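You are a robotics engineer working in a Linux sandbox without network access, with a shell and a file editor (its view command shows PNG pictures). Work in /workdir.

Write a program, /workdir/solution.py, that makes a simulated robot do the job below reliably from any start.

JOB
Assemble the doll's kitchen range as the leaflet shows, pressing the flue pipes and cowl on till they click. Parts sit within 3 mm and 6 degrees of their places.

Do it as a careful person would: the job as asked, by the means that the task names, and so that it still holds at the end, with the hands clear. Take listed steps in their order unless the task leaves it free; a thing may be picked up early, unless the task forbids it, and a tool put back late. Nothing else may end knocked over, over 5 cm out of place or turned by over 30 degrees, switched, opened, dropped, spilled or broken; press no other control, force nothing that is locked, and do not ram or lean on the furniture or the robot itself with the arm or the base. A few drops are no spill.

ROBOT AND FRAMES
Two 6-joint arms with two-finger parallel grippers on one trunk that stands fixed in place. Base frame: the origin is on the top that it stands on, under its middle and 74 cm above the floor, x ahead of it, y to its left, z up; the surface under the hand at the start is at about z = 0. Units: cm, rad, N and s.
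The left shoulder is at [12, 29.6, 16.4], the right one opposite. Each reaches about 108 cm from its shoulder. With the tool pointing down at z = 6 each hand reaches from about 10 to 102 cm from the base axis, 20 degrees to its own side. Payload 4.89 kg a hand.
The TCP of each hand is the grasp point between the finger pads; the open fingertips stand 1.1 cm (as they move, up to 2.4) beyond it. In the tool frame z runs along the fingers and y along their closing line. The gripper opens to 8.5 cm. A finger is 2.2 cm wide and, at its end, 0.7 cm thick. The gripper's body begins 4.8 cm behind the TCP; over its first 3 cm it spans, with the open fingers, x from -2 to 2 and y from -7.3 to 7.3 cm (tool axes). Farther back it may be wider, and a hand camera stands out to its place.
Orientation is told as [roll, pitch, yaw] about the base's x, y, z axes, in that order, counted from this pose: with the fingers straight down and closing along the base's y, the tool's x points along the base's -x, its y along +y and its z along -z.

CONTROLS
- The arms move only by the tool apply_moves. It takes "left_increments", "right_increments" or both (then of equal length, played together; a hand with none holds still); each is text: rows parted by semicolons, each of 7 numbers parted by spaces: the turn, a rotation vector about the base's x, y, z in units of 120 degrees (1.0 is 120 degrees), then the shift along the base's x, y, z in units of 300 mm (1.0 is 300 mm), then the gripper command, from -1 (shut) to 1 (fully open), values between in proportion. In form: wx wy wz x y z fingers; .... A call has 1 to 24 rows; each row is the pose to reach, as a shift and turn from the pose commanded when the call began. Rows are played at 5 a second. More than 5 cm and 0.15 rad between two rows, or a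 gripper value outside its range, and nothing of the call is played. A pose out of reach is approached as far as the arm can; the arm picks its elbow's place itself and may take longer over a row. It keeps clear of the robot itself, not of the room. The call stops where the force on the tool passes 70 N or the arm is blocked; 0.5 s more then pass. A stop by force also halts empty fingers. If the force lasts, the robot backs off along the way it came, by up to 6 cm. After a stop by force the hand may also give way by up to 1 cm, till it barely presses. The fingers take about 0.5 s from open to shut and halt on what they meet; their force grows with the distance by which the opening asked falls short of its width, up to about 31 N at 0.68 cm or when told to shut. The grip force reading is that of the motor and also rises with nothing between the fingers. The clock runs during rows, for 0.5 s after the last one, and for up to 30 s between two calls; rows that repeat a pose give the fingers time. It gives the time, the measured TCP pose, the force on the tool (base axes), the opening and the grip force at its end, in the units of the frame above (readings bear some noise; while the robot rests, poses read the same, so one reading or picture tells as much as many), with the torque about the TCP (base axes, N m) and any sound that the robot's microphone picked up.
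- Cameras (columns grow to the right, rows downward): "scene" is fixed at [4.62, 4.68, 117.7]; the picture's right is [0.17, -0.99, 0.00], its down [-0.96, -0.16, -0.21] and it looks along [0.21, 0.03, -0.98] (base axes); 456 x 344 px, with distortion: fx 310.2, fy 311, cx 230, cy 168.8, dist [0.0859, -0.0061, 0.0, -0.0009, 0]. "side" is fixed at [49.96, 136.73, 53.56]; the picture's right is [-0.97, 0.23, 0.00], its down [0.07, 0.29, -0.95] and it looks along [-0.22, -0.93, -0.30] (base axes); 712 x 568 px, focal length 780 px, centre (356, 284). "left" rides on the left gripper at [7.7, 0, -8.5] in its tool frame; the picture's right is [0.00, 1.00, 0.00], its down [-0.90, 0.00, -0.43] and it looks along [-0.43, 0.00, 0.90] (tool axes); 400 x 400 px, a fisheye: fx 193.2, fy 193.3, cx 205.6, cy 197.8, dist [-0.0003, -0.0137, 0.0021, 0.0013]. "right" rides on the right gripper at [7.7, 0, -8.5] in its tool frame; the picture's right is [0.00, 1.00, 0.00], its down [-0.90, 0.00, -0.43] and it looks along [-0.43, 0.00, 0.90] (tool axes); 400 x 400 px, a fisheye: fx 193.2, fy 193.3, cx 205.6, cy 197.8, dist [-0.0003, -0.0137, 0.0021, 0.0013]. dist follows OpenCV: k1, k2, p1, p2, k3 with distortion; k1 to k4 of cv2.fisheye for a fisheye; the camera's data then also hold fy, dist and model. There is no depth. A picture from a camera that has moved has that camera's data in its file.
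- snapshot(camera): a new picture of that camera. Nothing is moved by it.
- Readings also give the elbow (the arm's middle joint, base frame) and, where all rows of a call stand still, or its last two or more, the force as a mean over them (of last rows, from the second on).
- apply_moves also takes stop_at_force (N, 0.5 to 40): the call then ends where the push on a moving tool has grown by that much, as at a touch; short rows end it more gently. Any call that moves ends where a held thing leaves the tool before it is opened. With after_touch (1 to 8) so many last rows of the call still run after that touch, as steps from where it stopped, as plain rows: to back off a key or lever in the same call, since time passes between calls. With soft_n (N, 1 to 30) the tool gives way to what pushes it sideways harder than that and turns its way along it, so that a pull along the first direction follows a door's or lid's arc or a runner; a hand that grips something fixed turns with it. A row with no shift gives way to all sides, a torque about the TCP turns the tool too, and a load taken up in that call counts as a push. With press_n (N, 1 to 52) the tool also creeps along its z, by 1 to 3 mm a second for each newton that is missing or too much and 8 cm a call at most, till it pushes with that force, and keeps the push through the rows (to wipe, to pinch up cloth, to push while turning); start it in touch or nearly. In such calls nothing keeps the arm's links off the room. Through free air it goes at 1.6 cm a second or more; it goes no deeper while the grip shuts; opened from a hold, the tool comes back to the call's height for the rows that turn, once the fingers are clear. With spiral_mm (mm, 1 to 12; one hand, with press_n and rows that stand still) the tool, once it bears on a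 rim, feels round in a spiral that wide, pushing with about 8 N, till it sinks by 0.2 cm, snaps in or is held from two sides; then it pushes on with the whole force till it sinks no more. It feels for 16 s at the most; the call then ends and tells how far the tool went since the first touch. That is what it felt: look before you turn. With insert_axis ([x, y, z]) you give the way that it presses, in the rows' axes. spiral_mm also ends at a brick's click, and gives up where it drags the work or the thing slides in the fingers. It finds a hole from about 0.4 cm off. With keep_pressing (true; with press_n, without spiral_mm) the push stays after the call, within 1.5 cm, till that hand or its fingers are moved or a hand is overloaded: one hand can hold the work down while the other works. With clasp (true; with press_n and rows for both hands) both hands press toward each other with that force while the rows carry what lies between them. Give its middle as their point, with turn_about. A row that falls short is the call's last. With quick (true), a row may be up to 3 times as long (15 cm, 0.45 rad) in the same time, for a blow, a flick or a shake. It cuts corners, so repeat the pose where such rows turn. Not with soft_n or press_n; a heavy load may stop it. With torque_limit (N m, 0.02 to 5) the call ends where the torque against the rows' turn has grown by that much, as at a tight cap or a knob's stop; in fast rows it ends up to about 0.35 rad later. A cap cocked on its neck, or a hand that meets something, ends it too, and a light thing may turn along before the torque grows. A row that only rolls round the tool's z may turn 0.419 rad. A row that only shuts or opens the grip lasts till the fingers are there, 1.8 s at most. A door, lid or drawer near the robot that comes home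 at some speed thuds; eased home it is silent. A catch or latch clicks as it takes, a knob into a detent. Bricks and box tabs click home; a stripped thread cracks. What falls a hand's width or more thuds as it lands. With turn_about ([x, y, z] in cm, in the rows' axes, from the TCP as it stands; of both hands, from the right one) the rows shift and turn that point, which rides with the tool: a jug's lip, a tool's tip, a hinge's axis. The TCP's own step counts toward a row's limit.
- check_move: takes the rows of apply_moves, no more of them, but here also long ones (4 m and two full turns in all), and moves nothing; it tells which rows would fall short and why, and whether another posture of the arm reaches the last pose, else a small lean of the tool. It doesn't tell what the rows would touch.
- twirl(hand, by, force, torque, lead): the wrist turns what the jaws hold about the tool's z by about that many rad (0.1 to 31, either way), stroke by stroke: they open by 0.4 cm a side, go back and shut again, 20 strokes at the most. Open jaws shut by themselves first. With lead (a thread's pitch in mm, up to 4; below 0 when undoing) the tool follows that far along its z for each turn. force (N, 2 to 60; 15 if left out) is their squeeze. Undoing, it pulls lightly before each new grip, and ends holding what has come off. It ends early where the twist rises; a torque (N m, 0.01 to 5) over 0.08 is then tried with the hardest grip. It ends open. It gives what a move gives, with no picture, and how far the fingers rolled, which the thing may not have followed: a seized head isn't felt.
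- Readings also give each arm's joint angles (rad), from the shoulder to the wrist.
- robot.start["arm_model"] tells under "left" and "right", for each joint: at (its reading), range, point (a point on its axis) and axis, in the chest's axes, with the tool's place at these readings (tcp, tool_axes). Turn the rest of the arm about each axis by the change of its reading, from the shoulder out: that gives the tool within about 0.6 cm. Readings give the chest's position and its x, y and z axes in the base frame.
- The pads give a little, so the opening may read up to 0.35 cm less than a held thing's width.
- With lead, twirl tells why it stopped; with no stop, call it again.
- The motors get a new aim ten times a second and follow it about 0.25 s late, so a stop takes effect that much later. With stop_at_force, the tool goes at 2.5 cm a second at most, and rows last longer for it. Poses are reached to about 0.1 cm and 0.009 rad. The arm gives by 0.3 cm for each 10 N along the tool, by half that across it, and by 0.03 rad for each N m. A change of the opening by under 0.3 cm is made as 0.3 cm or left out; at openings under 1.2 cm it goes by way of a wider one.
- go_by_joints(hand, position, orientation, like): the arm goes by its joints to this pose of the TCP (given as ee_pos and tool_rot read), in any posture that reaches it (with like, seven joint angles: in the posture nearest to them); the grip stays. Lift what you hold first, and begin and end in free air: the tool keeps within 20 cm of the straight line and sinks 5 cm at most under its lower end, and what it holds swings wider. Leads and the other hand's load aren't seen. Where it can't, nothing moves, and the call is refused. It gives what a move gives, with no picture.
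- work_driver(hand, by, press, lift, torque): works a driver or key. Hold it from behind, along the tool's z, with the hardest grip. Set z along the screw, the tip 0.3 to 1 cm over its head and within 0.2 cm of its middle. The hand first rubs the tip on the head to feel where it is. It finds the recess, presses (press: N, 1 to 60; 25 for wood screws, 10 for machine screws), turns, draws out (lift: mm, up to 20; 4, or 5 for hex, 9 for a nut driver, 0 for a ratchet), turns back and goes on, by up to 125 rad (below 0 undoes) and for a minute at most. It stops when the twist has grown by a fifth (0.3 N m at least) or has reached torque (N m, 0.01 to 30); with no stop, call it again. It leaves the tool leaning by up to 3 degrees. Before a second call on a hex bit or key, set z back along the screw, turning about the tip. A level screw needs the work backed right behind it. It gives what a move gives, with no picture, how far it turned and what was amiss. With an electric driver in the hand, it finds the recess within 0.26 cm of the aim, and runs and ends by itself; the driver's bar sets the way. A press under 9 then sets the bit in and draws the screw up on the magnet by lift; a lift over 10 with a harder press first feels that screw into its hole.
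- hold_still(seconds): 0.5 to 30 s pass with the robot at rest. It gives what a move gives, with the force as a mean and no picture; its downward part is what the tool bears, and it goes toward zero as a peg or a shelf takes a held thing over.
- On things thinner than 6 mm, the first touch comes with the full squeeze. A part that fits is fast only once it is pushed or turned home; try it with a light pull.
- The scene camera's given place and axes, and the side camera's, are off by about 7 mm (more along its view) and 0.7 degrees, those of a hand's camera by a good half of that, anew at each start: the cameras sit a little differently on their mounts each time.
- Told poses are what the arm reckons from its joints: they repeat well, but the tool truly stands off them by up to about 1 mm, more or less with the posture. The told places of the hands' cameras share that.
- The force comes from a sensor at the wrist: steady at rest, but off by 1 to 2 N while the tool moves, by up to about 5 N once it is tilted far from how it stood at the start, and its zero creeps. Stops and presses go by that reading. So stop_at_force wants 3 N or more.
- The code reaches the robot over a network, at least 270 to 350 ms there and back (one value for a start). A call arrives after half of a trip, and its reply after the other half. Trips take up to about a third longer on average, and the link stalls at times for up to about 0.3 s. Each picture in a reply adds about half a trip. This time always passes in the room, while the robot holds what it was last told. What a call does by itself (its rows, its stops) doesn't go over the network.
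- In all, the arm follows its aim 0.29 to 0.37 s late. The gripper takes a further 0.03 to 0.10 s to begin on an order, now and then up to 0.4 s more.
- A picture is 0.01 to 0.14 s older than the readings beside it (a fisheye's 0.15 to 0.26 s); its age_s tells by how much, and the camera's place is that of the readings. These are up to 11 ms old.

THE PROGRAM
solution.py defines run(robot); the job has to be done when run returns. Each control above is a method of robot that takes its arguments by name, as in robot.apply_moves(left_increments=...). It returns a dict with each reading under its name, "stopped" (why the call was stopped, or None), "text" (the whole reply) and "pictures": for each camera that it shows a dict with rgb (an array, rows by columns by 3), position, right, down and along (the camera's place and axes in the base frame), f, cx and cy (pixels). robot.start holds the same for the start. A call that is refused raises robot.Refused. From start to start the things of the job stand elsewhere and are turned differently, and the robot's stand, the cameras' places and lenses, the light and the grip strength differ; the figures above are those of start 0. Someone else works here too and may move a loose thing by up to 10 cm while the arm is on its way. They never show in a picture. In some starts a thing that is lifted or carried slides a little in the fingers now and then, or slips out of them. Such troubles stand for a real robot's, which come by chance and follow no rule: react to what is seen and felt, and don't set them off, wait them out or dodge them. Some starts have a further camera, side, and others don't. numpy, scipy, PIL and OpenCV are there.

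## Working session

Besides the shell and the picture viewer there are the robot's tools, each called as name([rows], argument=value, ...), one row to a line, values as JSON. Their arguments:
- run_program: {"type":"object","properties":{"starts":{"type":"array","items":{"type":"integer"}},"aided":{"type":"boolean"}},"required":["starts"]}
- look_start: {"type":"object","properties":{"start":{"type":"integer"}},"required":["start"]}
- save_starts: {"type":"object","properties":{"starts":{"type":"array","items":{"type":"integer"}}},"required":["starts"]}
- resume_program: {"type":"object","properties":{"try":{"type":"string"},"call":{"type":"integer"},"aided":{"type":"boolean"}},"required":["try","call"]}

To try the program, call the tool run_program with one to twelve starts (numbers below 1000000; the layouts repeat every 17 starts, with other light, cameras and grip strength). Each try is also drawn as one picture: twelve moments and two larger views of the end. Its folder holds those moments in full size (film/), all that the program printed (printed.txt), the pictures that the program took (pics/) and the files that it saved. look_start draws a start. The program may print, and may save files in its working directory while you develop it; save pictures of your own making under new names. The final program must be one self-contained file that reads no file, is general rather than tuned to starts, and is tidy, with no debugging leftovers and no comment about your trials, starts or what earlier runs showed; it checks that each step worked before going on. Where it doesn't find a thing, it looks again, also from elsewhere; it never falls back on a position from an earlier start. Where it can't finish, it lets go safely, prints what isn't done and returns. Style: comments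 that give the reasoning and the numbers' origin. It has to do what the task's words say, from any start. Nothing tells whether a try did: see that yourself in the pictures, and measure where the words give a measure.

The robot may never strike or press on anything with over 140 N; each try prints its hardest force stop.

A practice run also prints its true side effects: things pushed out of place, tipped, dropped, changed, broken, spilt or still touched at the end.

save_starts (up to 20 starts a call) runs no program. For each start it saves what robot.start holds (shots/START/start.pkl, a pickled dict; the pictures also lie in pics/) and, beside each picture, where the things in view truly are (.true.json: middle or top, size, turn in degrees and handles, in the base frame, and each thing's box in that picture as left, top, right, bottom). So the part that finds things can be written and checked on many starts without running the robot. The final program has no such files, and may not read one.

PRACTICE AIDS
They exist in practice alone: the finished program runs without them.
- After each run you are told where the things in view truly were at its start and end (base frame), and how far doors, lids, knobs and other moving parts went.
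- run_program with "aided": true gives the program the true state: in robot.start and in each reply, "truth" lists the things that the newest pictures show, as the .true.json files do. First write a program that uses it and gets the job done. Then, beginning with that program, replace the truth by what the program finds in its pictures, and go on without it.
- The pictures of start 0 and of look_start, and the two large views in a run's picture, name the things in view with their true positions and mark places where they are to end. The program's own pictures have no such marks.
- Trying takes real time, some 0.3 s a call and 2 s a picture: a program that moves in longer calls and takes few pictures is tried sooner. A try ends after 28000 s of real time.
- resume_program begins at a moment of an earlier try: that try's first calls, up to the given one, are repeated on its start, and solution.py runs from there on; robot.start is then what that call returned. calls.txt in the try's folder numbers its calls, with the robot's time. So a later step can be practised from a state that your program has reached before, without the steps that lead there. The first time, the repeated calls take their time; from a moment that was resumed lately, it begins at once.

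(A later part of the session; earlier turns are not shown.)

```bash
cd /workdir && cat src/60_sight.py src/65_find.py
```

```text
# --------------------------------------------------------------------------
# Measuring: a shape's edges are drawn into the pictures, and its pose is
# moved until they lie on the edges that are seen there.
# --------------------------------------------------------------------------

def first_hits(things, eye, rays):
    """Depth and paint of the nearest thing along each unit ray."""
    depths, paints = np.full(len(rays), np.inf), np.full(len(rays), "", dtype="U8")
    for shape, at in things:
        ahead = apply(at, shape.centre) - eye
        near = np.flatnonzero(ahead @ ahead - np.maximum(rays @ ahead, 0) ** 2 < shape.radius ** 2)
        if len(near):
            depth, member = shape.cast(apply(inverse(at), eye), rays[near] @ at[:3, :3])
            nearer = depth < depths[near]
            depths[near[nearer]], paints[near[nearer]] = depth[nearer], shape.paints[member[nearer]]
    return depths, paints


class Picture:
    """A new picture of a hand's camera, with the robot as it stood."""

    def __init__(self, arm):
        data = arm.robot.snapshot(camera=arm.name)["pictures"][arm.name]
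        self.arm, self.tool = arm, arm.tool
        self.hand = hand_shape(round(arm.width, 1))
        self.robot = np.vstack([arm.balls(arm.tool, WIDE)[:32], arm.other.balls(arm.other.tool, WIDE), POLE[3:]])
        self.focal, self.centre = np.array([data["f"], data["fy"]]), np.array([data["cx"], data["cy"]])
        self.lens = [*np.array(data["dist"])[::-1], 1.0]
        self.image = cv2.GaussianBlur(data["rgb"].astype(np.float32), (0, 0), 0.6)
        self.grain = 1 + 3 * np.median(np.linalg.norm(np.diff(self.image[60:220, 80:320], axis=0), axis=2))
        self.paints = None  # worked out when parts are sought in it

    @property
    def camera(self):
        return self.tool @ self.arm.mount

    @property
    def eye(self):
        return self.camera[:3, 3]

    def pixels(self, points):
        local = apply(inverse(self.camera), points)
        radius = np.maximum(np.hypot(local[..., 0], local[..., 1]), 1e-9)
        off_axis = np.arctan2(radius, local[..., 2])
        scale = off_axis * np.polyval(self.lens, off_axis ** 2) / radius
        return local[..., :2] * scale[..., None] * self.focal + self.centre

    def rays(self, pixels):
        flat = (pixels - self.centre) / self.focal
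        off_axis = radius = np.maximum(np.linalg.norm(flat, axis=1), 1e-9)
        for _ in range(3):
            off_axis = radius / np.polyval(self.lens, off_axis ** 2)
        return np.column_stack([flat * (np.sin(off_axis) / radius)[:, None], np.cos(off_axis)]) @ self.camera[:3, :3].T

    def in_field(self, pixels):
        """Within the lens's circle, and above the rows that the hand's body fills."""
        return (np.linalg.norm(pixels - self.centre, axis=-1) < 200) & np.all((pixels > 4) & (pixels < [395, 330]), axis=-1)

    def behind_arms(self, rays, depths):
        ahead = self.robot[:, :3] - self.eye
        along = rays @ ahead.T
        return np.any((along > 0) & (along < depths[:, None])
                      & ((ahead ** 2).sum(axis=1) - along ** 2 < self.robot[:, 3] ** 2), axis=1)

    def shows(self, point, things):
        rays, depths = unit([point - self.eye]), np.array([np.linalg.norm(point - self.eye)])
        return (self.in_field(self.pixels(point)) and not self.behind_arms(rays, depths)[0]
                and first_hits([*things, (self.hand, self.tool)], self.eye, rays)[0][0] > depths[0] - 1)

    def outline(self, shape, at, things):
        """The edge points that should be seen: where they are, the step of one pixel
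        across each edge, and how plain it is: 0 a crease, 1 a change of paint, 2 the silhouette."""
        points, tangents = shape.edges(apply(inverse(at), self.eye))
        kept = np.abs(shape.distance(points)) < 0.02
        points, tangents = apply(at, points[kept]), tangents[kept] @ at[:3, :3].T
        depths = np.linalg.norm(points - self.eye, axis=1)
        rays = (points - self.eye) / depths[:, None]
        across = np.cross(rays, tangents)
        kept = (self.in_field(self.pixels(points)) & (np.linalg.norm(across, axis=1) > 0.25)
                & (first_hits([(shape, at)], self.eye, rays)[0] > depths - 0.03) & ~self.behind_arms(rays, depths))
        points, depths = points[kept], depths[kept]
        steps = unit(across[kept]) * (depths / self.focal[0])[:, None]
        # Within 2.5 pixels of something in front, that thing's edge would be taken for this one.
        kept, sides = np.ones(len(points), bool), []
        for sign in (-1, 1):
            kept &= first_hits(things, self.eye, unit(points + 2.5 * sign * steps - self.eye))[0] > depths - 0.25
            kept &= first_hits([(self.hand, self.tool)], self.eye, unit(points + 3 * sign * steps - self.eye))[0] > 50
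            eye, rays = apply(inverse(at), self.eye), unit(points + 0.6 * sign * steps - self.eye) @ at[:3, :3]
            depth, member = shape.cast(eye, rays)
            paint, depth = np.where(np.isfinite(depth), shape.paints[member], ""), np.minimum(depth, 100)
            sides.append((paint, depth, shape.normals(eye + rays * depth[:, None], member)))
        (paint_a, depth_a, normal_a), (paint_b, depth_b, normal_b) = sides
        plain = (paint_a != paint_b) * (1 + ((paint_a == "") | (paint_b == "")))
        creased = (paint_a != "") & (((normal_a * normal_b).sum(axis=1) < 0.8) | (np.abs(depth_a - depth_b) > 0.5))
        kept &= (plain > 0) | creased
        return points[kept], steps[kept], plain[kept]

    def edges_beside(self, points, steps, reach):
        """For each point, how many steps off the likeliest edge lies, and how sure that edge is (0 to 1)."""
        pixels = self.pixels(points)
        across = self.pixels(points + steps) - pixels
        offsets = np.arange(-reach - 1, reach + 1.01, 0.5)
        line = pixels[:, None] + offsets[:, None] * across[:, None]
        profile = sum(cv2.remap(self.image, (line + aside * across[:, None, ::-1] * [1, -1]).astype(np.float32),
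                                None, cv2.INTER_CUBIC) for aside in (-1.2, 0, 1.2)) / 3
        slope = np.linalg.norm(profile[:, 2:] - profile[:, :-2], axis=2)
        before, here, after = slope[:, :-2], slope[:, 1:-1], slope[:, 2:]
        merit = (here >= np.maximum(before, after)) * here ** 0.7 * np.exp(-0.5 * (offsets[2:-2] / (0.6 * reach)) ** 2)
        best = np.arange(len(points)), merit.argmax(axis=1)
        before, here, after = before[best], here[best], after[best]
        peak = 0.25 * np.clip((before - after) / np.minimum(before - 2 * here + after, -1e-6), -1, 1)
        return offsets[2:-2][best[1]] + peak, (merit[best] > 0) * here ** 2 / (here ** 2 + self.grain ** 2)


def leeway(shifts, degrees, axes=np.eye(3)):
    """What is known of a pose beforehand, as weights: it is so many cm and degrees off along these axes."""
    spreads = np.concatenate([np.ones(3) * shifts, np.ones(3) * np.radians(degrees)])
    frame = np.kron(np.eye(2), axes)
    return frame @ np.diag(spreads ** -2.0) @ frame.T


# Told poses are off by up to 1 mm with the posture, so no one picture counts for more than this.
POSTURE = np.linalg.inv(leeway(0.03, 0.15))


def fit(shape, guess, known, pictures, things, reaches=(4, 3, 2, 2), calibrate=None):
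    """The pose that matches the pictures' edges, and the share of its outline that is found
    there. With an arm to calibrate, the place of that arm's camera is fitted along with it."""
    at, found, prior = guess, [], np.zeros((12, 12))
    prior[:6, :6], prior[6:, 6:] = known, leeway(0.4, 0.6) if calibrate else leeway(1e-4, 1e-4)
    for reach in reaches:
        centre, found, views = apply(at, shape.centre), [], []
        for picture in pictures:
            points, steps, plain = picture.outline(shape, at, things)
            if np.count_nonzero(plain) < 5:
                continue
            misses, sure = picture.edges_beside(points, steps, reach)
            found.append((sure * np.exp(-0.5 * misses ** 2))[plain > 0])
            normals, axes = steps / (steps ** 2).sum(axis=1)[:, None], picture.tool[:3, :3]
            lever = np.cross(axes.T, centre - picture.eye).T
            # Faint edges count once the plain ones are close.
            views.append((np.hstack([normals, np.cross(points - centre, normals)]), misses,
                          sure * (plain >= min(2, reach - 3)),
                          np.hstack([np.eye(6), -np.block([[axes, lever], [0 * axes, axes]])])))
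        back = np.concatenate([twist(at, guess, shape.centre),
                               twist(calibrate.mount, MOUNT, np.zeros(3)) if calibrate else np.zeros(6)])
        change = np.zeros(12)
        for width in (2 * reach, reach, 0.6 * reach - 0.5, 0.6 * reach - 0.5):
            weights, pull = prior.copy(), prior @ back
            for slopes, misses, sure, chain in views:
                # Edges are good to 0.3 pixels, and about three neighbours share their error.
                trust = sure / (3 * 0.3 ** 2) / (1 + ((misses - slopes @ chain @ change) / width) ** 2) ** 2
                own = slopes.T @ (slopes * trust[:, None])
                softened = chain.T @ np.linalg.inv(np.eye(6) + own @ POSTURE)
                weights += softened @ own @ chain
                pull += softened @ slopes.T @ (trust * misses)
            change = np.linalg.solve(weights, pull)
        at = twisted(at, change[:6], shape.centre)
        if calibrate:
            calibrate.mount = twisted(calibrate.mount, change[6:], np.zeros(3))
    return at, float(np.concatenate(found).mean()) if found else 0.0


# --------------------------------------------------------------------------
# Finding: each pixel is likened to the kit's paints, and drawings of a part,
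# in every way that it can lie, are matched to the patches of its paint.
# --------------------------------------------------------------------------

# Mean and spread of each paint's tone, beside that of the table in the same
# light: the logarithms of brightness, of red over blue and of green over both.
TONES = {"table": ((0, 0, 0), (0.07, 0.02, 0.01)), "board": ((-0.23, 0.2, 0.04), (0.08, 0.02, 0.01)),
         "black": ((-1, -0.08, -0.02), (0.27, 0.07, 0.02)), "coal": ((-1.25, 0.15, -0.07), (0.27, 0.18, 0.04)),
         "silver": ((-0.2, -0.07, -0.01), (0.4, 0.06, 0.02)), "loaf": ((-0.46, 0.85, 0.08), (0.12, 0.1, 0.03)),
         "cream": ((0.02, 0.09, 0.03), (0.15, 0.04, 0.015)), "brass": ((-0.75, 1, 0.28), (0.35, 0.33, 0.1)),
         "copper": ((-0.7, 0.85, -0.05), (0.55, 0.35, 0.05)), "blue": ((-0.66, -0.64, 0), (0.25, 0.17, 0.03)),
         "lining": ((-1, 1.1, -0.08), (0.7, 0.45, 0.07)),
         "green": ((-1.3, -0.12, 0.3), (0.5, 0.1, 0.1)), "slate": ((-0.7, -0.03, -0.02), (0.25, 0.1, 0.03))}
PAINTS = list(TONES)[2:]
ANY, SEEN = len(PAINTS), len(PAINTS) + 1  # two more layers of a picture's paints
SEARCHED = ((-6, 54), (-58, 58))  # the table between the robot's bases, the leaflet and its edges


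def tone_of(colours):
    return np.log(colours + 8) @ np.float32([[1 / 3, 1, -0.5], [1 / 3, 0, 1], [1 / 3, -1, -0.5]])


def local_median(tone, counted, window):
    """The other pixels are set to the lowest and the highest value in turn, which doesn't sway it."""
    scale, level = np.float32([80, 200, 400]), np.median(tone[counted], axis=0)
    others = (np.cumsum(~counted).reshape(400, 400, 1) % 2) * 255
    coded = np.clip(np.where(counted[..., None], (tone - level) * scale + 128.5, others), 0, 255)
    return (cv2.medianBlur(np.uint8(coded), window) - np.float32(128)) / scale + level


def tones(picture, world):
    """The picture's tones with the light taken out, and masks of where bare table and board would be seen."""
    pixels = np.stack(np.meshgrid(*[np.arange(0.5, 400, 2)] * 2), axis=-1).reshape(-1, 2)
    rays = picture.rays(pixels)
    depths, paints = first_hits([*world.fixed(), (picture.hand, picture.tool)], picture.eye, rays)
    seen = (picture.in_field(pixels) & ~picture.behind_arms(rays, depths) & np.isin(paints, ("table", "board")))
    masks = [cv2.resize(mask.reshape(200, 200).astype(np.uint8), (400, 400), interpolation=cv2.INTER_NEAREST)
             for mask in (seen, (paints == "table") & (world.range is not None))]
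    seen, on_table = cv2.erode(masks[0], np.ones((5, 5))) > 0, masks[1] > 0
    tone = tone_of(picture.image)
    light = tone - np.where(on_table[..., None], 0, np.float32(TONES["board"][0]))
    rough = local_median(light, seen, 201)
    if world.range is not None:
        # Then over 10 cm, with dark pixels counted a quarter: the hob would fill most of that.
        counted = seen & ((light - rough)[..., 0] > -0.4) | seen & (np.arange(400) % 4 == 0)
        rough = local_median(light, counted, int(5 * picture.focal[0] / (picture.eye[2] + 2)) * 2 + 1)
    near = [cv2.dilate(mask.astype(np.uint8), np.ones((5, 5))) > 0 for mask in (on_table, ~on_table)]
    return tone - rough, seen, near


def paint_layers(picture, world):
    """For each pixel how like each paint it is, how unlike the ground, and whether it is seen."""
    if picture.paints is None:
        tone, seen, near = tones(picture, world)

        def density(mean, spread):
            return (1 + (((tone - np.float32(mean)) / np.float32(spread)) ** 2).sum(axis=-1) / 6) ** -4.5 / np.prod(spread)

        ground = 0
        for mask, (mean, spread) in zip(near, TONES.values()):
            shadow = density(np.add(mean, (-0.3, 0, 0)), np.multiply(spread, (2, 1.5, 1.5)))
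            ground = ground + mask * (3 * density(mean, spread) + 0.5 * shadow)
        each = np.dstack([density(*TONES[paint]) for paint in PAINTS])
        best = each.max(axis=-1, keepdims=True)
        painted = best / (best + ground[..., None])
        layers = np.dstack([painted * np.sqrt(each / best), painted, np.ones((400, 400))])
        picture.paints = np.uint8(255 * layers * seen[..., None])
    return picture.paints


def layers_at(picture, world, points):
    column, row = np.moveaxis(np.clip(picture.pixels(points).round().astype(int), 0, 399), -1, 0)
    return paint_layers(picture, world)[row, column].astype(np.float32) / 255


class Patch:
    """The paints about a point of a picture, on a grid that suits a shape's size."""

    def __init__(self, picture, world, shape, middle, slide):
        self.shape, self.eye, self.slide = shape, picture.eye, slide
        cells = np.stack(np.meshgrid(*[np.arange(-18 - slide, 19 + slide)] * 2), axis=-1)
        self.grid = middle + (shape.radius + 0.4) / 17 * cells @ swing(Z, middle - self.eye)[:, :2].T
        self.layers = layers_at(picture, world, self.grid)
        self.rays = unit(self.grid[slide:slide + 37, slide:slide + 37].reshape(-1, 3) - self.eye)

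    def match(self, at):
        """Slides a drawing of the shape over the patch. Gives the best share of pixels that agree,
        among those in the drawing and the painted ones just outside it, and where that is."""
        paints = first_hits([(self.shape, at)], self.eye, self.rays)[1].reshape(37, 37)

        def overlap(layer, mask):
            return cv2.matchTemplate(np.ascontiguousarray(self.layers[..., layer]), np.float32(mask), cv2.TM_CCORR)

        inside = paints != ""
        filled = ndimage.binary_fill_holes(inside)
        ring = ndimage.binary_dilation(filled, iterations=3) & ~filled
        agree = sum(overlap(PAINTS.index(paint), paints == paint) for paint in np.unique(paints[inside]))
        share = agree / (0.7 * overlap(SEEN, inside) + 0.3 * inside.sum() + overlap(ANY, ring) + 1)
        row, column = np.unravel_index(share.argmax(), share.shape)
        return share.max(), self.grid[row + 18, column + 18]


def sighted(world, shape, rotation, eye, point):
    """The pose of a shape that lies on the line of sight through a point."""
    for _ in range(2):
        at = world.laid(shape, rotation, point)
        point = eye + (point - eye) * (apply(at, shape.centre)[2] - eye[2]) / (point[2] - eye[2])
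    return world.laid(shape, rotation, point)


def showing(pictures, point, things):
    """The pictures that show a point, the nearest first."""
    pictures = [p for p in pictures if np.linalg.norm(p.eye - point) < 42 and p.shows(point, things)]
    return sorted(pictures, key=lambda p: np.linalg.norm(p.eye - point))


def paint_map(pictures, world):
    """The paints as from above, at 0.4 cm a cell; near pictures count most."""
    grid = np.stack(np.meshgrid(*(np.arange(*span, 0.4) for span in SEARCHED), [1.6], indexing="ij"), axis=-1)[:, :, 0]
    total = sum(layers_at(p, world, grid) * (30 / np.linalg.norm(grid - p.eye, axis=-1, keepdims=True)) ** 10
                for p in pictures)
    return grid, total / (total[..., SEEN:] + 0.02)


def spots(shape, grid, layers):
    """Where there are patches of a shape's main paint that have about its size."""
    paint = layers[..., PAINTS.index(shape.paints[0])]
    heat = ndimage.gaussian_filter(paint, shape.radius) - 0.7 * ndimage.gaussian_filter(paint, 2.5 * shape.radius)
    peaks = (heat == ndimage.maximum_filter(heat, 7)) & (heat > 0.2 * heat.max()) & (heat > 0.02)
    return grid[peaks][np.argsort(-heat[peaks])[:12]]


def settle(part, guess, pictures, world, reaches=(4, 3, 2, 2)):
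    """Fits a loose part. Where that comes near to a way in which it can lie, it does lie so."""
    things, part = world.things(part.shape), part.plain
    shape = part.shape
    at, found = fit(shape, guess, leeway((0.5, 0.5, 0.15), (6, 6, 15)), pictures, things, reaches)
    lying = []
    for rest in rests(part):
        down = min(((at @ spin)[:3, :3] @ -rest[2] for spin in part.turns), key=lambda d: d[2])
        if down[2] < -0.5:
            lying += world.leanings(shape, swing(down, -Z) @ at[:3, :3], apply(at, shape.centre))
    guess = min(lying, key=lambda p: gap(p, at)[1], default=None)
    if guess is None or gap(guess, at)[1] > 35:
        return at, found
    slack = 0.5 if len(world.tilts(shape, apply(at, shape.centre), 30)) == 1 else 2
    snapped = fit(shape, guess, leeway((0.3, 0.3, 0.04), (slack, slack, 8)), pictures, things, (3, 2))
    return snapped if snapped[1] > found - 0.1 else (at, found)


def spun(part, at, pictures):
    """Turns a round part about its axis to where its wires stand out most from what lies beside them."""
    if not part.wires:
        return at
    marks = np.vstack([apply(rod.at, spread(rod.half[2], 0.1)[:, None] * Z) for rod in part.wires])
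    spins = [pose(rotation=about(Z, a)) for a in range(0, 360, 2)]
    points, score = np.array([apply(at @ spin, marks) for spin in spins]), np.zeros(len(spins))
    for picture in pictures:
        away = (points - picture.eye).reshape(-1, 3)
        front = first_hits([(part.plain.shape, at), (picture.hand, picture.tool)], picture.eye, unit(away))[0]
        seen = (front > np.linalg.norm(away, axis=1)).reshape(len(spins), -1)
        tone = tone_of(cv2.remap(picture.image, np.float32(picture.pixels(points)), None, cv2.INTER_LINEAR))
        odd = (tone - ndimage.median_filter(tone, (25, 1, 1), mode="wrap")) / (0.1, 0.1, 0.02)
        score += (np.minimum(np.linalg.norm(odd, axis=2), 4) * seen).sum(axis=1) / np.linalg.norm(away[0]) ** 2
    return at @ spins[ndimage.gaussian_filter1d(score, 1, mode="wrap").argmax()]


def merit(part, at, found, pictures, world):
    """How well a pose explains the pictures' paints and edges, from 0 to 1. Some
    parts look much the same upside down, and few do lie so: that counts for less."""
    shape = part.plain.shape
    paint = np.mean([Patch(p, world, shape, apply(at, shape.centre), 1).match(at)[0] for p in pictures])
    usual = at[2, 2] > 0.6 or "door" in part.name or "pipe" in part.name
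    skin = apply(at, shape.skin)
    lies = abs((skin[:, 2] - world.ground(skin)).min()) < 0.3
    return paint * (0.3 + 0.7 * found) * (1 if usual else 0.85) * (1 if lies else 0.75)


def recognise(part, point, pictures, world):
    """The merit and pose of a part, if it is the thing that lies at about this point."""
    plain, shape, pictures = part.plain, part.plain.shape, showing(pictures, point, world.fixed())[:3]
    if not pictures:
        return 0.0, None
    patch, tries = Patch(pictures[0], world, shape, point, 12), []
    for rest, tilt in itertools.product(rests(plain), world.tilts(shape, point, 14)):
        matches = [(*patch.match(sighted(world, shape, tilt @ rotation, patch.eye, point)), tilt @ rotation)
                   for rotation in headings(plain, rest)]
        shares = np.array([match[0] for match in matches])
        peaks = np.flatnonzero(shares == ndimage.maximum_filter1d(shares, 3, mode="wrap"))
        tries += [(*matches[i], rest is rests(plain)[0]) for i in peaks[np.argsort(-shares[peaks])[:4]]]
    tries.sort(key=lambda t: -t[0])
    results = [(0.0, None)]
    for share, where, rotation, _ in [t for t in tries if t[3]][:2] + [t for t in tries if not t[3]][:4]:
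        if share > max(0.2, 0.7 * tries[0][0]):
            at, found = settle(part, sighted(world, shape, rotation, patch.eye, where), pictures, world)
            results.append((merit(part, at, found, pictures, world), at))
    return max(results, key=lambda r: r[0])


def find_range(pictures, world):
    """The range's rough pose: it is the only green thing on the table, and it faces the robot."""
    grid, layers = paint_map(pictures, world)
    heat = ndimage.gaussian_filter(layers[..., PAINTS.index("green")], 10)
    point = grid.reshape(-1, 3)[heat.argmax()]
    picture = min(pictures, key=lambda p: np.linalg.norm(p.eye - point))
    height = BOARD_TOP + RANGE.centre[2]

    def at_height(p):
        return picture.eye + (p - picture.eye) * (height - picture.eye[2]) / (p[2] - picture.eye[2])

    def standing(p, yaw):
        return pose(at_height(p) - about(Z, yaw) @ RANGE.centre, about(Z, yaw))

    patch = Patch(picture, world, RANGE, at_height(point), 12)
    share, where, yaw = max(((*patch.match(standing(point, yaw)), yaw) for yaw in range(-40, 41, 5)), key=lambda t: t[0])
    for p in pictures:
        p.paints = None  # they were worked out without the board
    return standing(where, yaw) if share > 0.4 else None


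def in_holder(part, pictures, world):
    """The merit and pose of a door, if it stands in a holder. From above it shows
    little paint, so its edges tell, and the yellow of its knob which way it faces."""
    shape = part.shape
    for holder in FIXTURES[:2] if "door" in part.name else ():
        guess = world.range @ pose(holder.centre * [1, 1, 0])
        views = showing(pictures, apply(guess, shape.high * Z), world.fixed())[:4]
        if views and abs(holder.holes[0].half[1] - shape.high[1]) < 0.5:
            def yellowness(at):
                spot = apply(at, part.pinches[1].point + 0.2 * np.vstack([np.eye(3), -np.eye(3)]))
                return sum(tone_of(cv2.remap(p.image, np.float32(p.pixels(spot)[None]), None, cv2.INTER_LINEAR))[..., 2].mean()
                           for p in views)

            guess = max(guess, guess @ pose(rotation=about(Z, 180)), key=yellowness)
            at, found = fit(shape, guess, leeway((0.1, 0.1, 0.04), (0.5, 2, 1)), views, world.things(shape), (3, 3, 2, 2))
            return found, at
    return 0.0, None


def identify(parts, pictures, world):
    """Enters the parts that the pictures show. Parts of one paint can pass
    for each other, so the places are shared out for the best sum of merits."""
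    grid, layers = paint_map(pictures, world)
    places, claims = [], {}
    for row, part in enumerate(parts):
        results = [recognise(part, point, pictures, world) for point in spots(part.shape, grid, layers)]
        for score, at in results + [in_holder(part, pictures, world)]:
            if score > 0.2:
                middle = apply(at, part.shape.centre)
                column = next((i for i, p in enumerate(places) if np.linalg.norm(p - middle) < 1.6), len(places))
                places[column:column + 1] = [middle]
                claims[row, column] = max(claims.get((row, column), (0, None)), (score, at), key=lambda r: r[0])
    merits = np.array([[claims.get((row, column), [0])[0] for column in range(len(places))] for row in range(len(parts))])
    for row, column in sorted(zip(*linear_sum_assignment(-merits ** 2)), key=lambda pair: -merits[pair]):
        others = [(part.shape, at) for part, at in world.loose.items()]
        if merits[row, column] and distances(others, places[column][None], 2)[0] > 0.9:
            world.loose[parts[row]] = claims[row, column][1]
```

```bash
cd /workdir && cat src/70_plan.py src/80_job.py
```

```text
# --------------------------------------------------------------------------
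# Planning: a grasp has to suit both the place where a part lies and the place
# where it goes. Where none does, the part is put down and taken anew.
# --------------------------------------------------------------------------

HOVER = 4.0  # the hand stops so far above a grasp to look
GAPE = 0.6  # the jaws open by so much to let go


class Grasp:
    """The tool's pose in a part's frame."""

    def __init__(self, part, pinch, lean, flip, bite):
        depth, aside, cost = bite
        y, z = flip * pinch.axis, about(pinch.axis, lean) @ -Z
        x = cross(y, z)
        self.part, self.pinch, self.cost = part, pinch, pinch.cost + cost
        self.tool = pose(pinch.point + z * (depth - finger_tip(pinch.width)) + x * aside, np.column_stack([x, y, z]))
        self.tips = np.array([(1.1 * s, (pinch.width / 2 + 0.68) * t, finger_tip(pinch.width), 1) for s in (-1, 1) for t in (-1, 1)])

    def hand(self, wider):
        return hand_shape(round(self.pinch.width + wider, 1))

    def opening(self):
        """For letting go; under 1.2 cm the jaws would go by way of a wider one."""
        return max(self.pinch.width + GAPE, 1.3)

    @cached_property
    def fits(self):
        return (is_clear([(self.part.plain.shape, np.eye(4))], self.hand(0.25), self.tool, 0.04)
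                and is_clear([(self.part.shape, np.eye(4))], self.hand(self.pinch.room), self.tool, 0.1))


@lru_cache(maxsize=None)
def grasps(part):
    return [Grasp(part, pinch, lean, flip, bite) for pinch in part.pinches
            for lean, flip, bite in itertools.product(range(0, 360, 15), (1, -1), pinch.bites)]


def way_back(tool):
    """The open hand comes and goes as steeply as its pads let it."""
    return unit(Z - tool[2, 1] * tool[:3, 1])


class Berth:
    """A place where a part is taken or left: a pose on the ground, or else its seat."""

    def __init__(self, part, world, at=None):
        self.part, self.world, self.at = part, world, at
        self.fixed = [thing for thing in world.fixed() if thing[0] is not part.shape]
        self.loose = [(other.shape, place) for other, place in world.loose.items() if other is not part]
        self.poses, self.lean, self.is_roomy, self.pose_for = map(
            lru_cache(maxsize=None), (self.poses, self.lean, self.is_roomy, self.pose_for))

    def poses(self, grasp):
        """The part's pose in each of the turns that make no difference to it."""
        at = self.world.range @ self.part.let_go(grasp.pinch) if self.at is None else self.at
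        return at @ np.array(self.part.turns)

    def lean(self, grasp):
        """The cost of the tool's lean in each of them, if the wrist and the fingertips are above the ground."""
        tools = self.poses(grasp) @ grasp.tool
        degrees = np.degrees(np.arccos(np.clip(-tools[:, 2, 2], -1, 1)))
        tips = (grasp.tips @ tools.transpose(0, 2, 1))[..., :3].reshape(-1, 3)
        clear = (tips[:, 2] - self.world.ground(tips)).reshape(len(tools), -1).min(axis=1) > 0.08
        return np.where((degrees < 62) & clear, (degrees / 35) ** 2, np.inf)

    def ways(self, grasp, tool):
        """The ways of the open and the shut hand, as offsets from a pose."""
        out, travel = Z, HOVER
        if self.at is None:
            out, travel = self.world.range[:3, :3] @ self.part.out, self.part.travel - grasp.pinch.short + (1.5 if self.part.out[2] else 0.6)
        return np.outer((0, 0.6, 1.5, HOVER), way_back(tool)), np.outer((0, 0.3, 0.6, 1), travel * out)

    def is_roomy(self, grasp, index):
        at = self.poses(grasp)[index]
        tool = at @ grasp.tool
        wider = grasp.opening() - grasp.pinch.width if self.at is None else grasp.pinch.room
        for way, hand, own in zip(self.ways(grasp, tool), (grasp.hand(wider), grasp.hand(0)), ([(self.part.plain.shape, at)], [])):
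            for offset in way:
                there = shifted(tool, offset)
                if not (is_clear(self.fixed, hand, there, 0.08) and is_clear(self.loose, hand, there, 0.3)
                        and is_clear(own, hand, there, 0.08)):
                    return False
        return True

    def pose_for(self, arm, grasp):
        """The turn of the part in which an arm can best use a grasp here, or None."""
        options, now = [], arm.kinematics.solve(arm.aim, -0.1)
        for index in np.flatnonzero(np.isfinite(self.lean(grasp))):
            q = arm.kinematics.solve(self.poses(grasp)[index] @ grasp.tool, 0.15)
            if q is not None:
                options.append((self.lean(grasp)[index] + abs(q[4] - np.pi / 2) + 0.1 * abs(q[5] - now[5]), index))
        for _, index in sorted(options):
            tool = self.poses(grasp)[index] @ grasp.tool
            ends = [tool] + [shifted(tool, way[-1]) for way in self.ways(grasp, tool)]
            if (grasp.fits and self.is_roomy(grasp, index)
                    and all(can_stand(arm, end, WIDE, self.fixed + self.loose) for end in ends)):
                return self.poses(grasp)[index]
        return None


@dataclass
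class Move:
    arm: Arm
    grasp: Grasp
    start: np.ndarray  # the part's poses at both ends
    end: np.ndarray
    final: bool
    cost: float


def transfer(a, b, arms, shunned=()):
    """The cheapest move between two berths. The first arm is preferred, as it is out already."""
    options = [(grasp.cost + a.lean(grasp).min() + b.lean(grasp).min() + 0.4 * rank + 1.5 * shunned.count(grasp), arm, grasp)
               for grasp in grasps(a.part) for rank, arm in enumerate(arms)]
    for cost, arm, grasp in sorted(options, key=lambda option: option[0]):
        if np.isfinite(cost) and b.pose_for(arm, grasp) is not None and a.pose_for(arm, grasp) is not None:
            return Move(arm, grasp, a.pose_for(arm, grasp), b.pose_for(arm, grasp), b.at is None, cost)
    return None


def free_spots(part, world):
    """The roomiest places on the board behind the range, where both arms reach from all sides."""
    points = apply(world.range, [(x, y, 1) for x in range(9, 19) for y in range(-20, 21)])
    things = [thing for thing in world.things(part.shape) if thing[0] not in (BOARD, TABLE)]
    room = distances(things, points, 12) - 0.08 * np.abs(points[:, 1])
    best = points[room.argmax()]
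    return [best, points[np.argmax(room - 20 * (np.linalg.norm(points - best, axis=1) < 8))]]


def plan_move(part, world, arms, shunned=()):
    """The next move of a part on its way to its seat."""
    here, seat = Berth(part, world, world.loose[part]), Berth(part, world)
    move = transfer(here, seat, arms, shunned)
    if move:
        return move
    stops = [Berth(part, world, world.laid(part.shape, about(Z, a) @ rest, spot))
             for spot in free_spots(part, world) for rest in rests(part.plain)
             for a in range(0, 360 // part.order if abs(rest[2, 2]) > 0.99 else 360, 45)]
    goals, routes = [seat], []
    for _ in range(3):  # backwards from the seat, by one more stop each time
        nearer = []
        for stop in stops:
            onward = next(filter(None, (transfer(stop, goal, arms) for goal in goals)), None)
            if onward:
                nearer.append(stop)
                move = transfer(here, stop, arms, shunned)
                if move:
                    routes.append((move.cost + onward.cost, move))
            if len(routes) > 2:
                break
        if routes:
            return min(routes, key=lambda route: route[0])[1]
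        stops, goals = [stop for stop in stops if stop not in nearer], nearer
    raise Trouble(f"no grasp was found for the {part.name}")


# --------------------------------------------------------------------------
# The job.
# --------------------------------------------------------------------------

# Views from 25 cm show about 20 cm of the table clearly; these cover it between the arms' feet and the leaflet.
CELLS = {"left": ((42, 40), (42, 20), (26, 20), (26, 40), (16, 54), (6, 24), (10, 2)),
         "right": ((42, 0), (42, -20), (42, -40), (26, -40), (26, -20), (6, -22), (26, 0))}
# Until they are found, the range, the leaflet and a door in a holder may be anywhere in these.
UNKNOWN = [(Shape([Box((14, 42), (-60, 75), (0, 10), "paper"),
                   Box((0, 20), (-60, 75), (0, 34), "paper", pose([49, 0, 0], about(Y, 36)))], step=20), np.eye(4))]
TALL_HOLDERS = [Shape([Box(*zip(holder.low, holder.high + 4.6 * Z), "cream")], step=1) for holder in FIXTURES[:2]]
LIKELY = 0.33  # the merit of a part that is seen from near by; other things stay under it


def difference(part, a, b):
    """Distance and angle between two poses of a part, but for the turns that make no difference to it."""
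    distance = np.linalg.norm(apply(a, part.shape.centre) - apply(b, part.shape.centre))
    if part.order == ROUND:
        return distance, angle(a[:3, 2], b[:3, 2])
    return distance, min(gap(a @ spin, b)[1] for spin in part.turns)


class Job:
    def __init__(self, robot):
        self.world, self.parts = World(), kit()
        self.arms = [Arm(robot, "left"), Arm(robot, "right")]  # the one that is out comes first
        self.arms[0].other, self.arms[1].other = self.arms[::-1]
        self.surveyed = False

    # ---- Getting about

    def obstacles(self):
        if self.world.range is None:
            return self.world.things() + UNKNOWN
        return self.world.things() + [(shape, self.world.range) for shape in TALL_HOLDERS if not self.surveyed]

    def travel(self, arm, target):
        rows = find_way(arm, target, self.obstacles())
        if rows is None:
            raise Trouble(f"no free way was found for the {arm.name} arm")
        arm.play(rows)

    def use(self, arm):
        """One arm works at a time, and the other waits out of its way."""
        if gap(arm.other.aim, arm.other.parked)[0] > 1:
            self.travel(arm.other, arm.other.parked)
        self.arms = [arm, arm.other]

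    def look(self, arms, point, distance, toward=Z):
        """A picture of a point by the first arm that can take one, as a list."""
        for arm in arms:
            for tool in itertools.islice(viewpoints(arm, np.array(point, float), distance, unit(toward), self.obstacles()), 4):
                rows = find_way(arm, tool, self.obstacles())
                if rows:
                    self.use(arm)
                    arm.play(rows)
                    return [Picture(arm)]
        return []

    def widen(self, arm):
        """Open jaws hide the least of a picture."""
        if arm.opening < WIDE and is_clear(self.obstacles(), hand_shape(8.5), arm.aim, 0.5):
            arm.set_jaws(WIDE)

    # ---- Finding things

    def scan(self, arm):
        return [picture for x, y in CELLS[arm.name] for picture in self.look([arm], (x, y, 1), 25)]

    def calibrate(self, arm):
        """The cameras sit up to 1 cm off their told places. Five views of the range show by how much."""
        world = self.world
        pictures = [picture for toward in ((0, 0, 1), (-0.7, 0.2, 1), (0, 0.8, 1), (0.7, -0.2, 1), (0, -0.8, 1))
                    for picture in self.look([arm], apply(world.range, 7 * Z), 16, toward)]
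        world.range, found = fit(RANGE, world.range, leeway((1, 1, 0.05), (0.1, 0.1, 2)), pictures, [],
                                 (12, 10, 8, 6, 5, 4, 3, 2, 2), arm)
        note("calibrated", arm.name, found, len(pictures), world.range[:3, 3])
        if found < 0.45:
            raise Trouble("the range's edges were not made out")

    def get_bearings(self):
        left, right = sorted(self.arms, key=lambda arm: arm.name)
        self.use(left)
        pictures = self.scan(left)
        self.world.range = find_range(pictures, self.world)
        if self.world.range is None:
            raise Trouble("the range was not found")
        self.calibrate(left)
        self.calibrate(right)
        identify(self.parts, pictures + self.scan(right), self.world)
        self.surveyed = True

    def make_out(self, part, point, pictures):
        score, at = max(recognise(part, point, pictures, self.world), in_holder(part, pictures, self.world),
                        key=lambda result: result[0])
        return (score, None) if at is None else (score, spun(part, at, pictures))

    def search(self, part, point):
        """Looks about a point, then over the whole table, for a part that isn't where it was."""
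        world = self.world
        world.loose.pop(part, None)
        if point is not None:
            identify([part], self.look(self.arms, point, 24) + self.look(self.arms, point, 24, (0.5, 0.3, 1)), world)
        if part not in world.loose:
            missing = [p for p in self.parts if p not in world.fitted]
            pictures = [picture for arm in list(self.arms) for picture in self.scan(arm)]
            world.loose = {}
            identify(missing, pictures, world)
        if part not in world.loose:
            raise Trouble(f"the {part.name} was not found")

    def inspect(self, part):
        """Looks at a part from near by until two results agree."""
        world, pictures = self.world, []
        for bearing in (20, 140, 260):
            before = world.loose[part]
            point = apply(before, part.shape.centre)
            pictures += self.look(self.arms, point, 17, about(Z, bearing) @ about(Y, 25) @ Z)
            score, at = self.make_out(part, point, pictures)
            note("inspect", part.name, score, at is not None and difference(part, at, before))
            if score < LIKELY:
                return False
            world.loose[part] = at
            distance, degrees = difference(part, at, before)
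            if distance < 0.5 and degrees < 10 and len(pictures) > bool(part.wires):
                break
        return True

    def refit_range(self, picture, load=()):
        """The board can slide, and the arm's error changes with its posture."""
        world = self.world
        things = [(part.shape, world.range @ at) for part, at in world.fitted.items()] + list(load)
        at, found = fit(RANGE, world.range, leeway((0.12, 0.12, 0.04), (0.1, 0.1, 0.4)), [picture], things)
        note("range", found, twist(world.range, at, RANGE.centre))
        if found > 0.35:
            world.range = at

    def measure_load(self, arm, picture):
        """The pads fix a part across their faces; along them it may have slid."""
        part, held = arm.load
        at, found = fit(part.plain.shape, arm.tool @ held, leeway((0.1, 0.03, 0.1), (1, 3, 1), arm.tool[:3, :3]), [picture], [])
        arm.load = part, inverse(arm.tool) @ at
        note("load", found, twist(held, arm.load[1], part.shape.centre))

    # ---- Handling parts

    def take(self, move):
        arm, grasp, world = move.arm, move.grasp, self.world
        part, pinch = grasp.part, grasp.pinch
        tool = move.start @ grasp.tool
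        back = way_back(tool)
        self.use(arm)
        hover = shifted(tool, HOVER * back)
        if not is_clear(self.obstacles(), hand_shape(8.5), hover, 1.0):
            arm.set_jaws(pinch.width + pinch.room)
        self.travel(arm, hover)
        picture, shape = Picture(arm), part.plain.shape
        at, found = fit(shape, move.start, leeway((0.15, 0.15, 0.04), (0.7, 0.7, 3)), [picture], world.things(part.shape))
        score = merit(part, at, found, [picture], world)
        note("hover", found, score, twist(move.start, at, shape.centre))
        if found < 0.3 or score < 0.2 and found < 0.5:
            raise Trouble(f"the {part.name} is no longer there")
        world.loose[part], tool = at, at @ grasp.tool
        arm.opening = pinch.width + pinch.room
        arm.line(shifted(tool, 3.4 * back))
        arm.home_in(shifted(tool, 2.8 * back), -0.6 * back)
        touched = arm.feel(-back, 2.8 + pinch.sink, 5)
        note("down", touched, twist(tool, arm.tool, np.zeros(3)), arm.force)
        if touched and (arm.tool[:3, 3] - tool[:3, 3]) @ back > 0.2:
            raise Trouble(f"the fingers met something on their way to the {part.name}")
        if touched:
            arm.line(shifted(arm.aim, 0.08 * back))
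        arm.set_jaws(0)
        note("shut", arm.width, pinch.width, arm.force)
        if not -0.4 < arm.width - pinch.width < 0.35 or arm.width < 0.12:
            raise Trouble(f"the {part.name} was not gripped")
        # Shutting has centred the part and turned its faces to the pads.
        slip = twist(np.eye(4), inverse(arm.tool) @ tool, np.zeros(3)) * (1, 0, 1, 0, 1, 0)
        arm.load = part, twisted(np.eye(4), slip, np.zeros(3)) @ inverse(grasp.tool)
        del world.loose[part]
        arm.line(shifted(arm.aim, HOVER * Z), 0.8)
        self.measure_load(arm, Picture(arm))

    def let_go(self, move):
        arm = move.arm
        arm.set_jaws(move.grasp.opening())
        arm.load = None
        arm.line(shifted(arm.aim, 1.5 * way_back(arm.aim)), 0.3)
        arm.line(shifted(arm.aim, (HOVER - 1.5) * way_back(arm.aim)))

    def set_down(self, move):
        arm, part = move.arm, move.grasp.part
        self.travel(arm, shifted(move.end @ inverse(arm.load[1]), HOVER * Z))
        self.measure_load(arm, Picture(arm))
        arm.line(shifted(move.end @ inverse(arm.load[1]), 1.0 * Z))
        touched = arm.feel(-Z, 1.15, 3, (0, 1))
        note("set down", touched, twist(move.end, arm.tool @ arm.load[1], part.shape.centre))
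        self.world.loose[part] = move.end
        self.let_go(move)

    def insert(self, move):
        """Brings the held part to where it is let go. Tells how far it is from there."""
        arm, part, pinch, world = move.arm, move.grasp.part, move.grasp.pinch, self.world
        place, out = inverse(world.range) @ move.end, world.range[:3, :3] @ part.out
        travel = part.travel - pinch.short
        self.travel(arm, shifted(move.end @ inverse(arm.load[1]), (travel + (1.5 if part.out[2] else 0.6)) * out + 0.1 * Z))
        picture = Picture(arm)
        self.measure_load(arm, picture)
        self.refit_range(picture, [(part.plain.shape, arm.tool @ arm.load[1])])
        goal = shifted(world.range @ place @ inverse(arm.load[1]), 0 * Z if part.out[2] else 0.1 * Z)
        beyond = 0 if pinch.short or part.tipped[1] > 0.5 else 0.15
        sideways = world.range[:3, :3] @ (np.array([X, Y]) if part.out[2] else np.array([Z, Y])).T
        start = travel + 0.2
        for offset in PROBES:
            aside = sideways @ offset * part.play
            arm.home_in(shifted(goal, start * out + aside), -0.45 * out)
            before = twist(shifted(goal, start * out), arm.tool, np.zeros(3))
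            touched = arm.feel(-out, start + beyond, 4, (0.7, 0.6))
            left = (arm.tool[:3, 3] - goal[:3, 3]) @ out
            note("probe", offset, touched, left, before, twist(goal, arm.tool, np.zeros(3)), arm.force, arm.width, sound(arm))
            if left < (0.7 if part.clicks else 0.23) or part.push and travel - left > 1.2:
                return left
            start = min(start, left + 0.25)
            arm.line(shifted(arm.aim, 0.7 * out))
        raise Trouble(f"the {part.name} did not go in")

    def press(self, arm):
        """Pushes down till it clicks; the arm gives 0.3 cm for each 10 N."""
        start = arm.aim
        for _ in range(6):
            arm.feel(-Z, 0.3, 30)
            note("press", arm.tool[2, 3] - start[2, 3], arm.force, sound(arm), arm.width)
            if "click" in arm.text or abs(arm.force[2]) > 32:
                break
        clicked = "click" in arm.text
        arm.line(arm.tool)
        return clicked

    def push_home(self, part):
        """Pushes a part the rest of its way with the shut fingertips. Tells how far it stays from its seat."""
        world = self.world
        out, lead = world.range[:3, :3] @ part.out, part.travel - 0.8 if not part.clicks else 1.0
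        for arm, roll in itertools.product(self.arms, (0, 180, 90, 270, 45, 135, 225, 315)[:8 if part.out[2] else 2]):
            tool = world.range @ pose(np.add(part.seat, part.push) + finger_tip(0) * Z, about(Z, roll) @ DOWN)
            start = shifted(tool, lead * out)
            if all(can_stand(arm, end, 0, self.obstacles()) for end in (tool, start)) and is_clear(self.obstacles(), hand_shape(0.0), start, 0.3):
                break
        else:
            raise Trouble(f"the {part.name} can't be reached")
        self.use(arm)
        arm.set_jaws(0)
        world.fitted[part] = shifted(pose(part.seat), (lead - 0.5) * np.array(part.out))
        self.travel(arm, start)
        world.fitted[part] = pose(part.seat)
        touched = arm.feel(-out, lead + 0.1, 4, (0, 0.8))
        left = (arm.tool[:3, 3] - tool[:3, 3]) @ out
        note("push", touched, left, arm.force)
        if part.clicks:
            self.press(arm)
        arm.line(shifted(arm.aim, 1.0 * out))
        arm.line(shifted(arm.aim, 3 * Z))
        return left

    def check(self, part):
        """Where a part sits in the range, by two looks."""
        world = self.world
        self.widen(self.arms[0])
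        point = apply(world.range, np.add(part.seat, part.shape.centre))
        pictures = [p for toward in ((-0.8, 0.4, 1), (-0.25, -0.4, 1)) for p in self.look(self.arms, point, 15, world.range[:3, :3] @ toward)]
        self.refit_range(pictures[0])
        seat = world.range @ pose(part.seat)
        at, found = fit(part.plain.shape, seat, leeway(0.2, 4), pictures, world.things(part.shape))
        note("check", part.name, found, twist(seat, at, part.shape.centre))

    def fit_part(self, part):
        world, shunned = self.world, []
        for _ in range(8):
            try:
                if part not in world.loose:
                    self.search(part, None)
                if not self.inspect(part):
                    self.search(part, apply(world.loose[part], part.shape.centre))
                    continue
                move = plan_move(part, world, self.arms, shunned)
                note("move", part.name, move.arm.name, move.final, move.grasp.pinch.point, move.grasp.cost,
                     angle((move.start @ move.grasp.tool)[:3, 2], -Z), angle((move.end @ move.grasp.tool)[:3, 2], -Z))
                shunned.append(move.grasp)
                self.take(move)
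                if not move.final:
                    self.set_down(move)
                    self.widen(move.arm)
                    continue
                left = self.insert(move)
                clicked = part.clicks and self.press(move.arm)
                world.fitted[part] = pose(part.seat)
                self.let_go(move)
                if not clicked if part.clicks else part.push and left + move.grasp.pinch.short > 0.15:
                    self.push_home(part)
                self.check(part)
                return True
            except Trouble as trouble:
                note("trouble", str(trouble))
                self.recover(part)
        return False

    def recover(self, part):
        arm = self.arms[0]
        if arm.load and arm.width > 0.12:
            raise Trouble("still held")
        if arm.load:
            point = apply(arm.tool @ arm.load[1], part.shape.centre)
            self.world.loose[part] = self.world.laid(part.shape, np.eye(3), point)
        arm.load = None
        arm.set_jaws(min(WIDE, max(1.3, arm.width + GAPE)) if arm.opening == 0 else arm.opening)
        arm.line(shifted(arm.aim, HOVER * way_back(arm.aim)))
        self.widen(arm)


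PROBES = sorted(itertools.product(np.arange(-2, 3) * 1.3, repeat=2), key=lambda p: np.hypot(p[0], 1.1 * p[1]))[:21]


def run(robot):
    job = Job(robot)
    job.get_bearings()
    for part in job.parts:
        if not job.fit_part(part):
            print(f"The {part.name} is not fitted.")
            return
```

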